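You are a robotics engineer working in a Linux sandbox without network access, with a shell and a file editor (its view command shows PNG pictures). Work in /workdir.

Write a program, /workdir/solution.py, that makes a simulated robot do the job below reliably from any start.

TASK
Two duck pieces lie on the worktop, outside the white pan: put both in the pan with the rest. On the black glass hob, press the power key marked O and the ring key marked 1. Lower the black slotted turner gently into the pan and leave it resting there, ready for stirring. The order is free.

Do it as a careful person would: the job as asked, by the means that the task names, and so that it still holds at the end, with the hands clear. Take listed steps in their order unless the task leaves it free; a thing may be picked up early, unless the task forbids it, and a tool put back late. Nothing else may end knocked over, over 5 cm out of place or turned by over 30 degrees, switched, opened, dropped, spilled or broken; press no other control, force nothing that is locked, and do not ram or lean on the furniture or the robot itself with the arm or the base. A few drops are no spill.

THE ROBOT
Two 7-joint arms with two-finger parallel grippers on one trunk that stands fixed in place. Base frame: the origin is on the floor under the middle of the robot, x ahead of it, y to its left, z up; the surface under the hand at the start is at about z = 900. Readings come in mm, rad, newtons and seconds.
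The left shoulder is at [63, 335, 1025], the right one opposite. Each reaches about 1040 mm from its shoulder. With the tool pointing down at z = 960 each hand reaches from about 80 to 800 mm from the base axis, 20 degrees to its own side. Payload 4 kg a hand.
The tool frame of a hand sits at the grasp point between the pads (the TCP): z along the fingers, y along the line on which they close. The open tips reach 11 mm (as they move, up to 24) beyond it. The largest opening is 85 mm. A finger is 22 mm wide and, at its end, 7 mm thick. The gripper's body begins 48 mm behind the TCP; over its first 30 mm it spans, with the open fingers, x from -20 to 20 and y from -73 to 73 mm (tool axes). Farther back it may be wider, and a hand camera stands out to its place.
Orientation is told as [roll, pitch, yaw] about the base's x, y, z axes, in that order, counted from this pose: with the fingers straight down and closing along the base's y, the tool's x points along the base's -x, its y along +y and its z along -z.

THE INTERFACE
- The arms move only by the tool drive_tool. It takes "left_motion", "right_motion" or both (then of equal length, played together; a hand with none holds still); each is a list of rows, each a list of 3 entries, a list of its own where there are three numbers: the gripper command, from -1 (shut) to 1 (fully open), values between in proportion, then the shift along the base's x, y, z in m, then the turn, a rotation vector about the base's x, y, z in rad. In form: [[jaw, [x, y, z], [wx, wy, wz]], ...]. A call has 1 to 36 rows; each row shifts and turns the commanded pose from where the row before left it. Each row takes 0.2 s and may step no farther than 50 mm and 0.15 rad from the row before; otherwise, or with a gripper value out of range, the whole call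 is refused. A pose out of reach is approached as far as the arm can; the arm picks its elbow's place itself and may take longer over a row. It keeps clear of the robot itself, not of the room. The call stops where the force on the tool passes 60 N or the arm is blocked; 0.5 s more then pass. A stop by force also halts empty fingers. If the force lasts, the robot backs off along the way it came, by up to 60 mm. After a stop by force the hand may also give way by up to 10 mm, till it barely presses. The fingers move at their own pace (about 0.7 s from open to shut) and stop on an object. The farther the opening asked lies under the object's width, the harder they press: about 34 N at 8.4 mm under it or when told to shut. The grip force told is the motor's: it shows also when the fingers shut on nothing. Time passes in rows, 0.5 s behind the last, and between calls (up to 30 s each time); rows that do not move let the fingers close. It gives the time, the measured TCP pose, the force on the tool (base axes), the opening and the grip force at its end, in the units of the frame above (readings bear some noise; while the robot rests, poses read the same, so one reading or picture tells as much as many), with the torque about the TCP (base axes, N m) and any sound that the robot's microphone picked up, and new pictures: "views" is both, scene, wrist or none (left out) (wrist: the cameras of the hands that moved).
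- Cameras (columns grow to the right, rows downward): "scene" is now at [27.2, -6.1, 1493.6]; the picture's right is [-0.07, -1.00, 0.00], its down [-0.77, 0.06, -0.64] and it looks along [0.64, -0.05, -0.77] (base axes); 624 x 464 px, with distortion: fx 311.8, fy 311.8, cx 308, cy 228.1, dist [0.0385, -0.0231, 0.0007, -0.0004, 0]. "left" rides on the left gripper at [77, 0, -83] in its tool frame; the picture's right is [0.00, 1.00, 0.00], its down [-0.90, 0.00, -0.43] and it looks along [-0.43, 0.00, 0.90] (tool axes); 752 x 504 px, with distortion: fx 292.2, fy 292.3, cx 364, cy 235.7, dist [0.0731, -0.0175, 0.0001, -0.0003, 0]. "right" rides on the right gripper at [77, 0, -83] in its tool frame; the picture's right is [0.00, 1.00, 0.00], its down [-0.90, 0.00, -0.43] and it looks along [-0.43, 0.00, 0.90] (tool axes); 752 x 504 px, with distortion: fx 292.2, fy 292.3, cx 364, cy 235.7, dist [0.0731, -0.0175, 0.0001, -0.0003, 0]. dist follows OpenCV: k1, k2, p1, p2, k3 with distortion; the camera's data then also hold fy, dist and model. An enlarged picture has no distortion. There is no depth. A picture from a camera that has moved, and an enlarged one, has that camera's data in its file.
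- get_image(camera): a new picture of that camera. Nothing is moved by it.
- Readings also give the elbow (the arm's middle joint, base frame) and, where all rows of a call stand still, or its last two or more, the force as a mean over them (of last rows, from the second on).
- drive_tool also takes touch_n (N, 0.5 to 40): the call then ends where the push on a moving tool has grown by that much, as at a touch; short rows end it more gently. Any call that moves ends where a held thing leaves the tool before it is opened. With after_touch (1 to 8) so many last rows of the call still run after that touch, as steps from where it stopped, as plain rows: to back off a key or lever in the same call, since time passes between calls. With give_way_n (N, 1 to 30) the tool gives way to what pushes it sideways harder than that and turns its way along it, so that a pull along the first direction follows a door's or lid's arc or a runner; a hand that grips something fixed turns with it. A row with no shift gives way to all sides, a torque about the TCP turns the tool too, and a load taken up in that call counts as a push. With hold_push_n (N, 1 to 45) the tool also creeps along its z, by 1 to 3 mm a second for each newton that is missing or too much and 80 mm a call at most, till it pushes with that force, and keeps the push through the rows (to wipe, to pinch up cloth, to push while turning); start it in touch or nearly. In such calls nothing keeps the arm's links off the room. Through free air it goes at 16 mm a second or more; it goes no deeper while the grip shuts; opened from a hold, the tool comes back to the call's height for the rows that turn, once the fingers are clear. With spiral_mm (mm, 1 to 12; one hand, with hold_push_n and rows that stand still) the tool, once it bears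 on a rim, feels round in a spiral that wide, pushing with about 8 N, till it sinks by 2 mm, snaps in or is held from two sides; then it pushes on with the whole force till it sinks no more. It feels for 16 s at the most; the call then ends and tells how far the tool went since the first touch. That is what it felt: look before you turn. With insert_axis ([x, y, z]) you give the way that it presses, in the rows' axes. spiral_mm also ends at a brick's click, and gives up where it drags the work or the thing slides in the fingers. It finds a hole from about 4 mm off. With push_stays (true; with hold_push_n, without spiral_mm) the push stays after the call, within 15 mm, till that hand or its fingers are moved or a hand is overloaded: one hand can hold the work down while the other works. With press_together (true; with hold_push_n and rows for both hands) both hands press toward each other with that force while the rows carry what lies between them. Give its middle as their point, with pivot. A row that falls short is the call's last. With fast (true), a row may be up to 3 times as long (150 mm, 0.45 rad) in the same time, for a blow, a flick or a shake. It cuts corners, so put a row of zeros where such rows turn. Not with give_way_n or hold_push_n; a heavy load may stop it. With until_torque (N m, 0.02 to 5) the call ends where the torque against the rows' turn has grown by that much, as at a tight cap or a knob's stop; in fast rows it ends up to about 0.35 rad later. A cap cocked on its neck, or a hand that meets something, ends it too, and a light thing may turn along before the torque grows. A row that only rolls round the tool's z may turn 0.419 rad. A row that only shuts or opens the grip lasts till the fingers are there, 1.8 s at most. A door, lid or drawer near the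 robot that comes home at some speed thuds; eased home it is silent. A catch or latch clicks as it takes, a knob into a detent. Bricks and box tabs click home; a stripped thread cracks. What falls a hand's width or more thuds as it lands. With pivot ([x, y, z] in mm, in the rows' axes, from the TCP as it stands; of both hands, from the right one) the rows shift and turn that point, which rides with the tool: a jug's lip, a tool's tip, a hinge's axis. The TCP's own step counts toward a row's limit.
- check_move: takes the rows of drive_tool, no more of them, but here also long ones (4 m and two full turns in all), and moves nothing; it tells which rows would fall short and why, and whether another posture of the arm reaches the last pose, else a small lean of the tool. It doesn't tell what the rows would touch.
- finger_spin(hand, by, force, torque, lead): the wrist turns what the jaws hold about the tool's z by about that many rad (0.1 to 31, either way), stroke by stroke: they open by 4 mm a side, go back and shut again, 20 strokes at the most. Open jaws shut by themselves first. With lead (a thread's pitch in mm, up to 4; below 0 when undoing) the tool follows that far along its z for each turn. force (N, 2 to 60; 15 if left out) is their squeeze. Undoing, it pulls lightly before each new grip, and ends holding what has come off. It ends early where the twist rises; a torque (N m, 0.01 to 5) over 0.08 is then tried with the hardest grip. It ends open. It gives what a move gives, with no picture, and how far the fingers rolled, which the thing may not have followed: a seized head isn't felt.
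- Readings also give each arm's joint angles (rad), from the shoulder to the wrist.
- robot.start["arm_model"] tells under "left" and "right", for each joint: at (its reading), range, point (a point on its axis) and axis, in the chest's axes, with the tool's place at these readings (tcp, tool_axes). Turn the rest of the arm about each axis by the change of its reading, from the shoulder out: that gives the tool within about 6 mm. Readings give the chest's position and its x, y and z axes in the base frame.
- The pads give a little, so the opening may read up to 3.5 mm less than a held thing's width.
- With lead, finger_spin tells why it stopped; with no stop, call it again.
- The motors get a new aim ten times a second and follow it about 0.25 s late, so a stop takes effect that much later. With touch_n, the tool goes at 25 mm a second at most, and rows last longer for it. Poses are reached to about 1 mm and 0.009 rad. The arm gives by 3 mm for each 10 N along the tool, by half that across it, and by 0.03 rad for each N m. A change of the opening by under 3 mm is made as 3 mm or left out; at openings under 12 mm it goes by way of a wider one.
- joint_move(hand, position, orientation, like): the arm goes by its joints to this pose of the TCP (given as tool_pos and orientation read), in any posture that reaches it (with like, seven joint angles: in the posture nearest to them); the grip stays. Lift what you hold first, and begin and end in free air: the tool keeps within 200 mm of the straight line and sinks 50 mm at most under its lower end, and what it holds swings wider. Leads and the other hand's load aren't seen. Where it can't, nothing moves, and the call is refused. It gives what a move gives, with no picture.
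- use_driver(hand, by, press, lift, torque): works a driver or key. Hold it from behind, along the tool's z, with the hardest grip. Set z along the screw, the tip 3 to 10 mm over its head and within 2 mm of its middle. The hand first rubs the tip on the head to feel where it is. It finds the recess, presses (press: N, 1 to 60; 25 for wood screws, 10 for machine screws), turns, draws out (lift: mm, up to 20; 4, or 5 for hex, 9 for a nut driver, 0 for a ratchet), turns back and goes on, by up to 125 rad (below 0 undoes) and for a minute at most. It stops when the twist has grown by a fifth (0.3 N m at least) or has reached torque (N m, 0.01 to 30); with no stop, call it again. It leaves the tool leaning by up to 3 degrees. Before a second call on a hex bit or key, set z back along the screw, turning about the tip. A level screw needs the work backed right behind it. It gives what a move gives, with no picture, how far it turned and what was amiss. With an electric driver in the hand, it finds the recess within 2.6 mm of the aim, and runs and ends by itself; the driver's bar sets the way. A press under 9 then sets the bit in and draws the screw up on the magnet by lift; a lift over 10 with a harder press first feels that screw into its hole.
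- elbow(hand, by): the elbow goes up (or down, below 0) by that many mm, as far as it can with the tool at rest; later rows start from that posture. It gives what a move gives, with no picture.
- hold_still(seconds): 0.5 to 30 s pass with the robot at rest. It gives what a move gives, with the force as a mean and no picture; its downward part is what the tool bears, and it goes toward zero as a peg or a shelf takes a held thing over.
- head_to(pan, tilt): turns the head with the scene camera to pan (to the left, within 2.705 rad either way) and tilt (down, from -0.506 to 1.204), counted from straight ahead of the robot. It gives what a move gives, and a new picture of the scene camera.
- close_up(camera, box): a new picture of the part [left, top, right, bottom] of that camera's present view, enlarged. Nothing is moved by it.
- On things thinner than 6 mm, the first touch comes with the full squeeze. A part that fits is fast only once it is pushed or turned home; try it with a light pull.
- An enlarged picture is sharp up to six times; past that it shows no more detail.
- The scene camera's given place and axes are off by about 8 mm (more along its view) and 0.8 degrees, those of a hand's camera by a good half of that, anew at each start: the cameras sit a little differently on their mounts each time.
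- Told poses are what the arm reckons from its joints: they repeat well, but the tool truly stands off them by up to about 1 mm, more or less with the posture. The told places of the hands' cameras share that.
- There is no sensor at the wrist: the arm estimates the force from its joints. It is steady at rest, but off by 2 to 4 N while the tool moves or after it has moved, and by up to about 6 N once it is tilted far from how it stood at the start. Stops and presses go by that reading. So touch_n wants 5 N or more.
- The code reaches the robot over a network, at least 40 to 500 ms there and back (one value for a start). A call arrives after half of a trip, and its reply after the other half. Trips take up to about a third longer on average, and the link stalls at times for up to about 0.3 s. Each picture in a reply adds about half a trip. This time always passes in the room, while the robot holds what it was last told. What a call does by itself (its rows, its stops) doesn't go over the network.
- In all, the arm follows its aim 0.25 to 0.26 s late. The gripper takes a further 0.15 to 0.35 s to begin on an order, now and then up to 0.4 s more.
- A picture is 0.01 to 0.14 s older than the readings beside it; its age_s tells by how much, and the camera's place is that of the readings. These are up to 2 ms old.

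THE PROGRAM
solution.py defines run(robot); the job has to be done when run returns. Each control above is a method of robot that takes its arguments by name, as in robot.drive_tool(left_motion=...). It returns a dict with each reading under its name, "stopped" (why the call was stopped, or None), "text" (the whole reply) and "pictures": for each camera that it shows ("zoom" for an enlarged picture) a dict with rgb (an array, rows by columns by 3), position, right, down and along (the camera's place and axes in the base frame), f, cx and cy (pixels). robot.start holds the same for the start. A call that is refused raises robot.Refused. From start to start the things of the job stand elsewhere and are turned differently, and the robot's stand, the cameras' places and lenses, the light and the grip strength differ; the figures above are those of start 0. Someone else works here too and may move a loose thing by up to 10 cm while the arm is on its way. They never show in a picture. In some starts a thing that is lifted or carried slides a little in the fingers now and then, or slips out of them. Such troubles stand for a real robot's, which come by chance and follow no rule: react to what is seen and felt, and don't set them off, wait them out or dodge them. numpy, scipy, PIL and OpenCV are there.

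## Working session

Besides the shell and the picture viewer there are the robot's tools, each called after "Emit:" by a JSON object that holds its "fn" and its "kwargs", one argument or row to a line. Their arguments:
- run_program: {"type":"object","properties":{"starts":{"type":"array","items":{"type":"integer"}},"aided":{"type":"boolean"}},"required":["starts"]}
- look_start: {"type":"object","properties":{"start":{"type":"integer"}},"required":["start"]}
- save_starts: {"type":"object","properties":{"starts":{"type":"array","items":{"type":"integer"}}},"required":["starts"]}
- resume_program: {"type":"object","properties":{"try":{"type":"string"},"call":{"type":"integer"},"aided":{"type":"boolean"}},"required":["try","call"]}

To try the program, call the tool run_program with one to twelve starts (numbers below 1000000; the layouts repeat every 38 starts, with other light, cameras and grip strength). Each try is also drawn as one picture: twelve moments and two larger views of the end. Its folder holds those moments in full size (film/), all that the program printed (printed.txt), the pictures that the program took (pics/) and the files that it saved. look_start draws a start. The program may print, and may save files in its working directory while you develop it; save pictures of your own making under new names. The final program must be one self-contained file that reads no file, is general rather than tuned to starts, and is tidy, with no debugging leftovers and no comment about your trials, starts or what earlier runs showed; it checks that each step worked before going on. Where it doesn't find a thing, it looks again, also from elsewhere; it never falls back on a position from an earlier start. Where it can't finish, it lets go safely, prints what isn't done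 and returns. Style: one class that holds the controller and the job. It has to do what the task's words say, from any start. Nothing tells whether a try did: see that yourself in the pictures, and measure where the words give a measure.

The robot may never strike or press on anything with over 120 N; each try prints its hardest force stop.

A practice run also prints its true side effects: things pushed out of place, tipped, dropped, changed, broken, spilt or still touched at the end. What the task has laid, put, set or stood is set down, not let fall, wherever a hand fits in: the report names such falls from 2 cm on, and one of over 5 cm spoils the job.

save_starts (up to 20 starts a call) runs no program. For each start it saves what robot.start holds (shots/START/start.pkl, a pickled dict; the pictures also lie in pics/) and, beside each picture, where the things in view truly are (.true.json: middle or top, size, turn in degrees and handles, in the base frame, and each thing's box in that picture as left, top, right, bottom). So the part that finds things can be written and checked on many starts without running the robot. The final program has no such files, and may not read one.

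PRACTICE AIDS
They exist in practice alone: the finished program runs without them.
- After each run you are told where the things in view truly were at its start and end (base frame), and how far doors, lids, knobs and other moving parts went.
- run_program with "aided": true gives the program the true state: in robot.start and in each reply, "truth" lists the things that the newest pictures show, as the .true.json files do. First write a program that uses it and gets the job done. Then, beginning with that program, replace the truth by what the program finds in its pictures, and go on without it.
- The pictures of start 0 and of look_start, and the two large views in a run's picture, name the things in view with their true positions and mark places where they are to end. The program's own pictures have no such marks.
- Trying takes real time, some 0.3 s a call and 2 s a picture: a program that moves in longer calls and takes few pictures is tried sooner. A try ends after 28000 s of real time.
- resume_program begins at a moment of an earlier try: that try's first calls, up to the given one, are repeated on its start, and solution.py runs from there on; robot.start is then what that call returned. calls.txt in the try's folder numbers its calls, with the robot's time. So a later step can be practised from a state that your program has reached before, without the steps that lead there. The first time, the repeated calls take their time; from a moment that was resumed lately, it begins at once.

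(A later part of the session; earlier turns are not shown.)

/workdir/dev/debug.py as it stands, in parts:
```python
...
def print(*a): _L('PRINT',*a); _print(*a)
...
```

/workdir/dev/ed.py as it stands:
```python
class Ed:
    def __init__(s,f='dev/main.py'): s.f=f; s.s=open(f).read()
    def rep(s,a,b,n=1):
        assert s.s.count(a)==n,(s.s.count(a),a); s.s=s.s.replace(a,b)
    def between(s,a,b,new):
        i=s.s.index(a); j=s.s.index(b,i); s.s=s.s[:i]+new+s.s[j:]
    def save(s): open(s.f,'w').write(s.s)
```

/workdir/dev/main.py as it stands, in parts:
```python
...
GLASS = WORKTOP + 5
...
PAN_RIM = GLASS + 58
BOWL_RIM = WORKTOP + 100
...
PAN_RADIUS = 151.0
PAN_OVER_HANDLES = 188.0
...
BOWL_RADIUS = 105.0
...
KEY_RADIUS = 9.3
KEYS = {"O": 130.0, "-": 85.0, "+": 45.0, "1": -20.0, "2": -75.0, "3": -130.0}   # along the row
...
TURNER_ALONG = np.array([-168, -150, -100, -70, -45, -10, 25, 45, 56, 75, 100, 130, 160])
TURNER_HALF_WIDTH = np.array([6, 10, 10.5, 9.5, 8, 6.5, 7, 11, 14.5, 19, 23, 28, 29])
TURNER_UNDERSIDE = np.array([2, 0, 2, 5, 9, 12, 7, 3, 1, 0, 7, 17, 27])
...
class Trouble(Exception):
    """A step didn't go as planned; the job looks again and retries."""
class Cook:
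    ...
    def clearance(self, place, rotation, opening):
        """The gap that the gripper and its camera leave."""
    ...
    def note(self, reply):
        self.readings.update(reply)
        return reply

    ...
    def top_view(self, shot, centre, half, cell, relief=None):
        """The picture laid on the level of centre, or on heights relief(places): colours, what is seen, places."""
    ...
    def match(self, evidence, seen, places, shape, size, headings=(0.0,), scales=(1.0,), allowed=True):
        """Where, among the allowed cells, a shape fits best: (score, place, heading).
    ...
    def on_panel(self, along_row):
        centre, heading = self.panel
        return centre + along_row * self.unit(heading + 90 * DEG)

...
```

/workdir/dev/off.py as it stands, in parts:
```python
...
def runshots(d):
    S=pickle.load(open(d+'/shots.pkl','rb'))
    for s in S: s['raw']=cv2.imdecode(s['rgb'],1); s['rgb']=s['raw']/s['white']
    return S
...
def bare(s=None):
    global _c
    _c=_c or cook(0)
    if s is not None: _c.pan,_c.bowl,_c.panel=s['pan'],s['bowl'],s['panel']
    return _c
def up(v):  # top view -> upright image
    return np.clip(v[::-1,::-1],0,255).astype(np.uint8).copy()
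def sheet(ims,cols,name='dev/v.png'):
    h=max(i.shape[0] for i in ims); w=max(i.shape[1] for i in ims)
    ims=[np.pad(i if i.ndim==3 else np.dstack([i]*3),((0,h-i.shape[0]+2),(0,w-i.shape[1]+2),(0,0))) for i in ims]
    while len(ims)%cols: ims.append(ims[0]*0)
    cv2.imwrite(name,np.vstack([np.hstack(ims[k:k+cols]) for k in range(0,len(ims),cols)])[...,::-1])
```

```bash
cd /workdir; cat > dev/t19.py <<'E'
# slides in the fingers: turner's place in the tool frame over each carry
import glob,re,numpy as np
for f in sorted(glob.glob('runs/01[67]*/log.txt')):
    L=open(f).read().split('\n'); out=[]; last=None
    for l in L:
        m=re.match(r'\d+ \d+s rt\d+ ([lr]) (\S+) \d+ \[([^]]*)\].* w ([\d.]+) g ([\d.]+)',l)
        if m: last=m
        m=re.match(r'\s+TRUE slotted 336.0 \[([^]]*)\] (\S+) (\d+)',l)
        if m and last and float(last[5])>5:
            d=np.array(eval(m[1]))-np.array(eval(last[3]))
            out.append(f"{last[2].split('_')[0][:4]}:{np.linalg.norm(d):.0f}/{m[3]}")
    print(f[5:16],' '.join(out))
E
python3 dev/t19.py
```

```text
016_start3/ lift:55/0 look:56/5 look:56/5 lay:56/13 lay:56/13 lay:56/12 lay:56/12
016_start42 lift:102/0 set:102/1 set:102/1 set:101/1 pick:61/0 lift:60/0 look:61/1 look:60/1 lay:60/13 lay:60/13 lay:60/12 lay:60/12 pres:222/12
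016_start45 pick:15/1 lift:15/1 set:15/1 set:16/1 set:16/1 pick:56/0 lift:57/0 look:56/1 look:56/1 lay:56/13 lay:57/13 lay:56/12 lay:56/12 pres:220/12 swit:220/12 pres:220/13 pres:267/13
016_start50 pick:62/0 lift:61/0 look:62/1 lay:61/13 lay:62/13 lay:60/9 lay:60/9
016_start57 pick:61/0 lift:61/0 look:62/0 look:62/0 lay:62/13 lay:62/13 lay:61/12
016_start66 pick:66/0 lift:66/0 look:66/10 look:66/10 lay:66/13 lay:66/13 lay:65/12
016_start67 pick:77/0 lift:77/0 look:77/10 look:77/10 lay:77/13 lay:77/13 lay:77/12
016_start68 pick:131/3 lift:131/3 set:131/6 set:132/11 set:131/11 pick:58/0 lift:58/4 look:58/9 look:58/9 lay:58/17 lay:58/17 lay:57/15
016_start72 pick:57/1 lift:56/1 look:56/5 lay:56/13 lay:56/13 lay:56/11 lay:56/11
016_start74 pick:20/0 lift:19/0 set:20/0 set:19/0 set:19/0 pick:59/0 lift:58/0 look:59/1 look:59/1 lay:59/13 lay:58/13 lay:59/12 lay:59/12
017_start39 pick:59/0 lift:60/1 look:59/1 look:60/0 lay:60/13 lay:60/13 lay:59/12 lay:59/12
017_start40 pick:61/0 lift:61/0 look:61/1 look:61/1 lay:61/13 lay:62/13 lay:60/9
017_start42 pick:46/0 lift:121/6 pick:49/0 lift:49/0 set:47/1 set:47/1 set:48/0 pick:60/0 lift:61/0 look:61/1 look:61/1 lay:61/13 lay:60/13 lay:60/12 lay:60/12
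017_start43 pick:63/1 lift:63/5 look:63/5 lay:63/15 lay:63/15 lay:63/13 lay:62/13
017_start46 pick:46/0 lift:46/0 look:46/0 look:46/0 lay:46/13 lay:47/13 lay:46/12 lay:46/12
017_start49 pick:52/0 lift:52/0 set:52/0 set:52/0 set:52/0 set:53/0 pick:62/0 lift:61/0 look:62/9 look:61/9 lay:62/17 lay:62/17 lay:61/15
017_start51 pick:55/0 lift:54/0 look:55/0 look:55/0 lay:55/13 lay:55/13 lay:55/12
017_start54 pick:60/0 lift:61/0 look:61/10 lay:61/13 lay:61/13 lay:61/12
017_start59 pick:60/0 lift:60/0 look:60/0 look:61/0 lay:61/13 lay:60/13 lay:60/12
017_start63 pick:64/0 lift:64/0 look:63/5 lay:63/13 lay:64/13 lay:64/12
```

```bash
cd /workdir; cat > dev/t13.py <<'E'
from off import *
S=runshots('runs/012_start3')
g=lambda im:(255*(im/255.)**0.45).astype(np.uint8)
s=S[20]; c=bare(s)
v,seen,pl=c.top_view(s,np.array([655,-55,913.]),(250,375),1)
sheet([g(S[21]['raw']),g(up(v))],2)
print(s['panel'])
E
python3 dev/t13.py
```

```text
[array([ 532., -180.,  906.]), np.float64(0.0)]
```

View /workdir/dev/v.png

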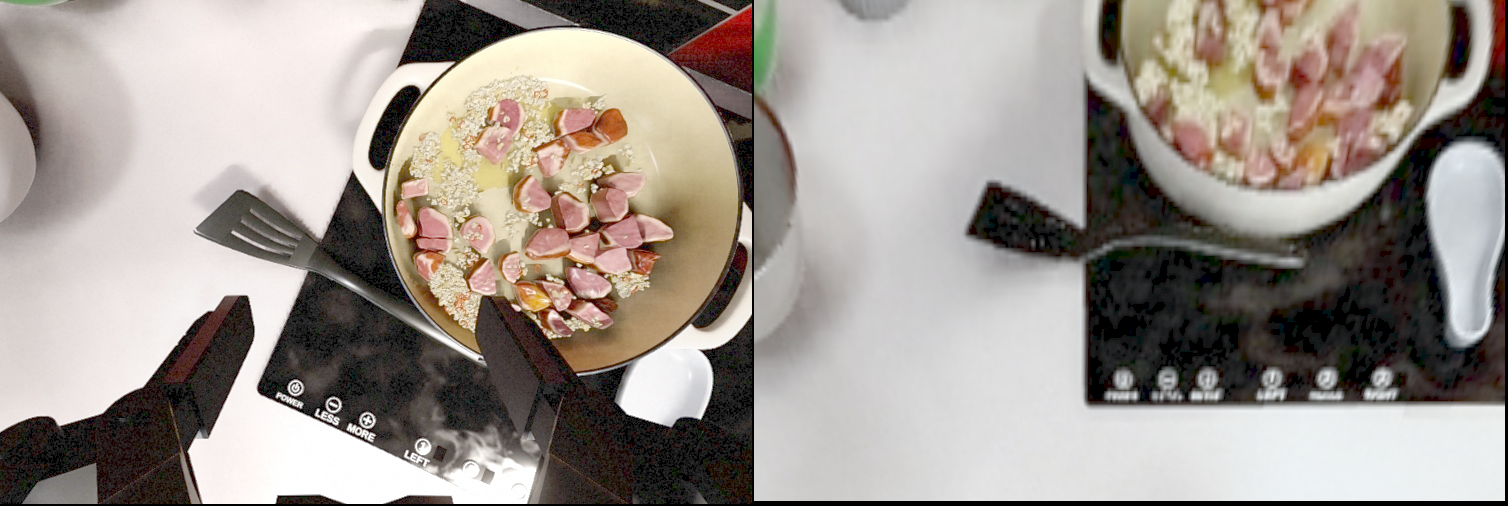

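```bash
cd /workdir; cat > dev/e5.py <<'E'
from ed import Ed
e=Ed()
e.rep('''        """How far points stay from the pan and the mixing bowl, and from under their rims."""
        gap = np.inf
        for centre, radius, top in ((self.pan, PAN_OVER_HANDLES, PAN_RIM), (self.bowl, BOWL_RADIUS, BOWL_RIM)):
''','''        """How far points stay from the keys, from the pan and the mixing bowl, and from under their rims."""
        shapes = [(self.pan, PAN_OVER_HANDLES, PAN_RIM), (self.bowl, BOWL_RADIUS, BOWL_RIM)]
        shapes += [(self.on_panel(key), 2 * KEY_RADIUS, GLASS + 20) for key in KEYS.values()]
        gap = np.inf
        for centre, radius, top in shapes:
''')
e.rep('''        stopped = self.note(self.robot.drive_tool(**{hand + "_motion": rows}, **options))["stopped"]
''','''        try:
            stopped = self.note(self.robot.drive_tool(**{hand + "_motion": rows}, **options))["stopped"]
        except self.robot.Refused as refusal:
            raise Trouble(f"a move was refused ({refusal})") from refusal
''')
e.save()
E
python3 dev/e5.py; cat dev/t11.py | head -30; awk 'length>120{print FNR": "length}' dev/main.py
```

```text
from off import *
c=bare(); c.main,c.helper='right','left'
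for s in range(38):
    T=truth(s); c.pan=np.r_[T['pan'][:2],963.]; c.bowl=np.r_[T['bowl'][:2],1000.]
    t=time.time(); h,(p,R),o,f=c.plan_turner_grip(T['turner'],T['yaw']*DEG); t=time.time()-t
    rel=c.relative((p+16*R[:,2],R),c.frame(T['turner'],T['yaw']*DEG))[0]
    print(s,T['yaw'],h[0],f,'along %.0f aside %.0f'%tuple(rel[:2]),'tilt',round(c.angles(R,0)[1]/DEG),'clear %.0f'%c.clearance(p,R,o),'%.1fs'%t)
483: 122
834: 123
838: 125
```

```bash
cd /workdir; cat > dev/e6.py <<'E'
from ed import Ed
e=Ed()
e.rep('''            hidden = [np.linalg.norm((centre + ray * (top - centre[2]) / ray[2] - vessel)[:2]) < radius
                      for vessel, radius, top in ((self.pan, PAN_RADIUS, PAN_RIM), (self.bowl, BOWL_RADIUS + 8, BOWL_RIM))
                      if vessel is not None]
''','''            hidden = [np.linalg.norm((centre + ray * (rim[2] - centre[2]) / ray[2] - rim)[:2]) < radius
                      for rim, radius in ((self.pan, PAN_RADIUS), (self.bowl, BOWL_RADIUS + 8)) if rim is not None]
''')
e.rep('''        edges = np.c_[np.tile(TURNER_ALONG, 2), np.r_[TURNER_HALF_WIDTH, -TURNER_HALF_WIDTH], np.tile(TURNER_UNDERSIDE, 2)]
''','''        edges = np.vstack([np.c_[TURNER_ALONG, side * TURNER_HALF_WIDTH, TURNER_UNDERSIDE] for side in (-1, 1)])
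''')
e.rep('''            room = min(self.gap(edges + shift), *(self.clearance(place + share * shift, rotation, 20) for share in (0.5, 1)))
            return np.linalg.norm(shift) + 20 * max(12 - room, 0)
''','''            room = [self.clearance(place + share * shift, rotation, 20) for share in (0.5, 1)]
            return np.linalg.norm(shift) + 20 * max(12 - min(self.gap(edges + shift), *room), 0)
''')
e.save()
E
python3 dev/e6.py; cp dev/t11.py dev/t11b.py; sed -i "s/c.bowl=np.r_\[T\['bowl'\]\[:2\],1000.\]/c.bowl=np.r_[T['bowl'][:2],1000.]; c.panel=(T['panel'],0.)/" dev/t11b.py; python3 dev/t11b.py | awk '{printf "%s %s %s a%s s%s t%s c%s | ",$1,$3,substr($4,1,1),$6,$8,$10,$12} END{print ""}'; python3 -m pyflakes dev/main.py; cat dev/main.py dev/debug.py > solution.py
```

```text
0 l F a-45 s0 t25 c46 | 1 r T a-45 s0 t35 c66 | 2 r T a-45 s0 t35 c85 | 3 r T a-45 s-0 t40 c14 | 4 l F a-45 s0 t15 c44 | 5 r T a-45 s-0 t35 c56 | 6 r T a-45 s-0 t35 c66 | 7 l F a-25 s16 t45 c15 | 8 r T a-45 s0 t35 c56 | 9 r T a-45 s0 t35 c64 | 10 l F a-35 s0 t40 c14 | 11 l F a-45 s-0 t15 c25 | 12 r T a-45 s0 t35 c70 | 13 r T a-45 s0 t35 c78 | 14 l F a-45 s0 t15 c55 | 15 r T a-45 s-0 t40 c14 | 16 r T a-45 s-0 t40 c14 | 17 r T a-45 s-0 t40 c14 | 18 l F a-45 s0 t25 c54 | 19 r T a-45 s0 t35 c62 | 20 l F a-45 s0 t15 c30 | 21 r T a-45 s-0 t35 c51 | 22 r T a-45 s-0 t35 c50 | 23 l F a-45 s0 t15 c52 | 24 r T a-45 s-0 t35 c43 | 25 r T a-45 s-0 t35 c16 | 26 r T a-45 s-0 t35 c61 | 27 l F a-45 s0 t15 c20 | 28 r T a-45 s-16 t45 c14 | 29 r T a-45 s-24 t35 c15 | 30 l F a-25 s24 t45 c12 | 31 r T a-45 s-0 t40 c14 | 32 l F a-45 s-0 t15 c37 | 33 r T a-45 s-0 t35 c51 | 34 r T a-45 s-24 t40 c16 | 35 r T a-45 s-0 t40 c14 | 36 l F a-25 s-24 t45 c13 | 37 r T a-45 s-0 t40 c14 | 
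python3.13: No module named pyflakes
```

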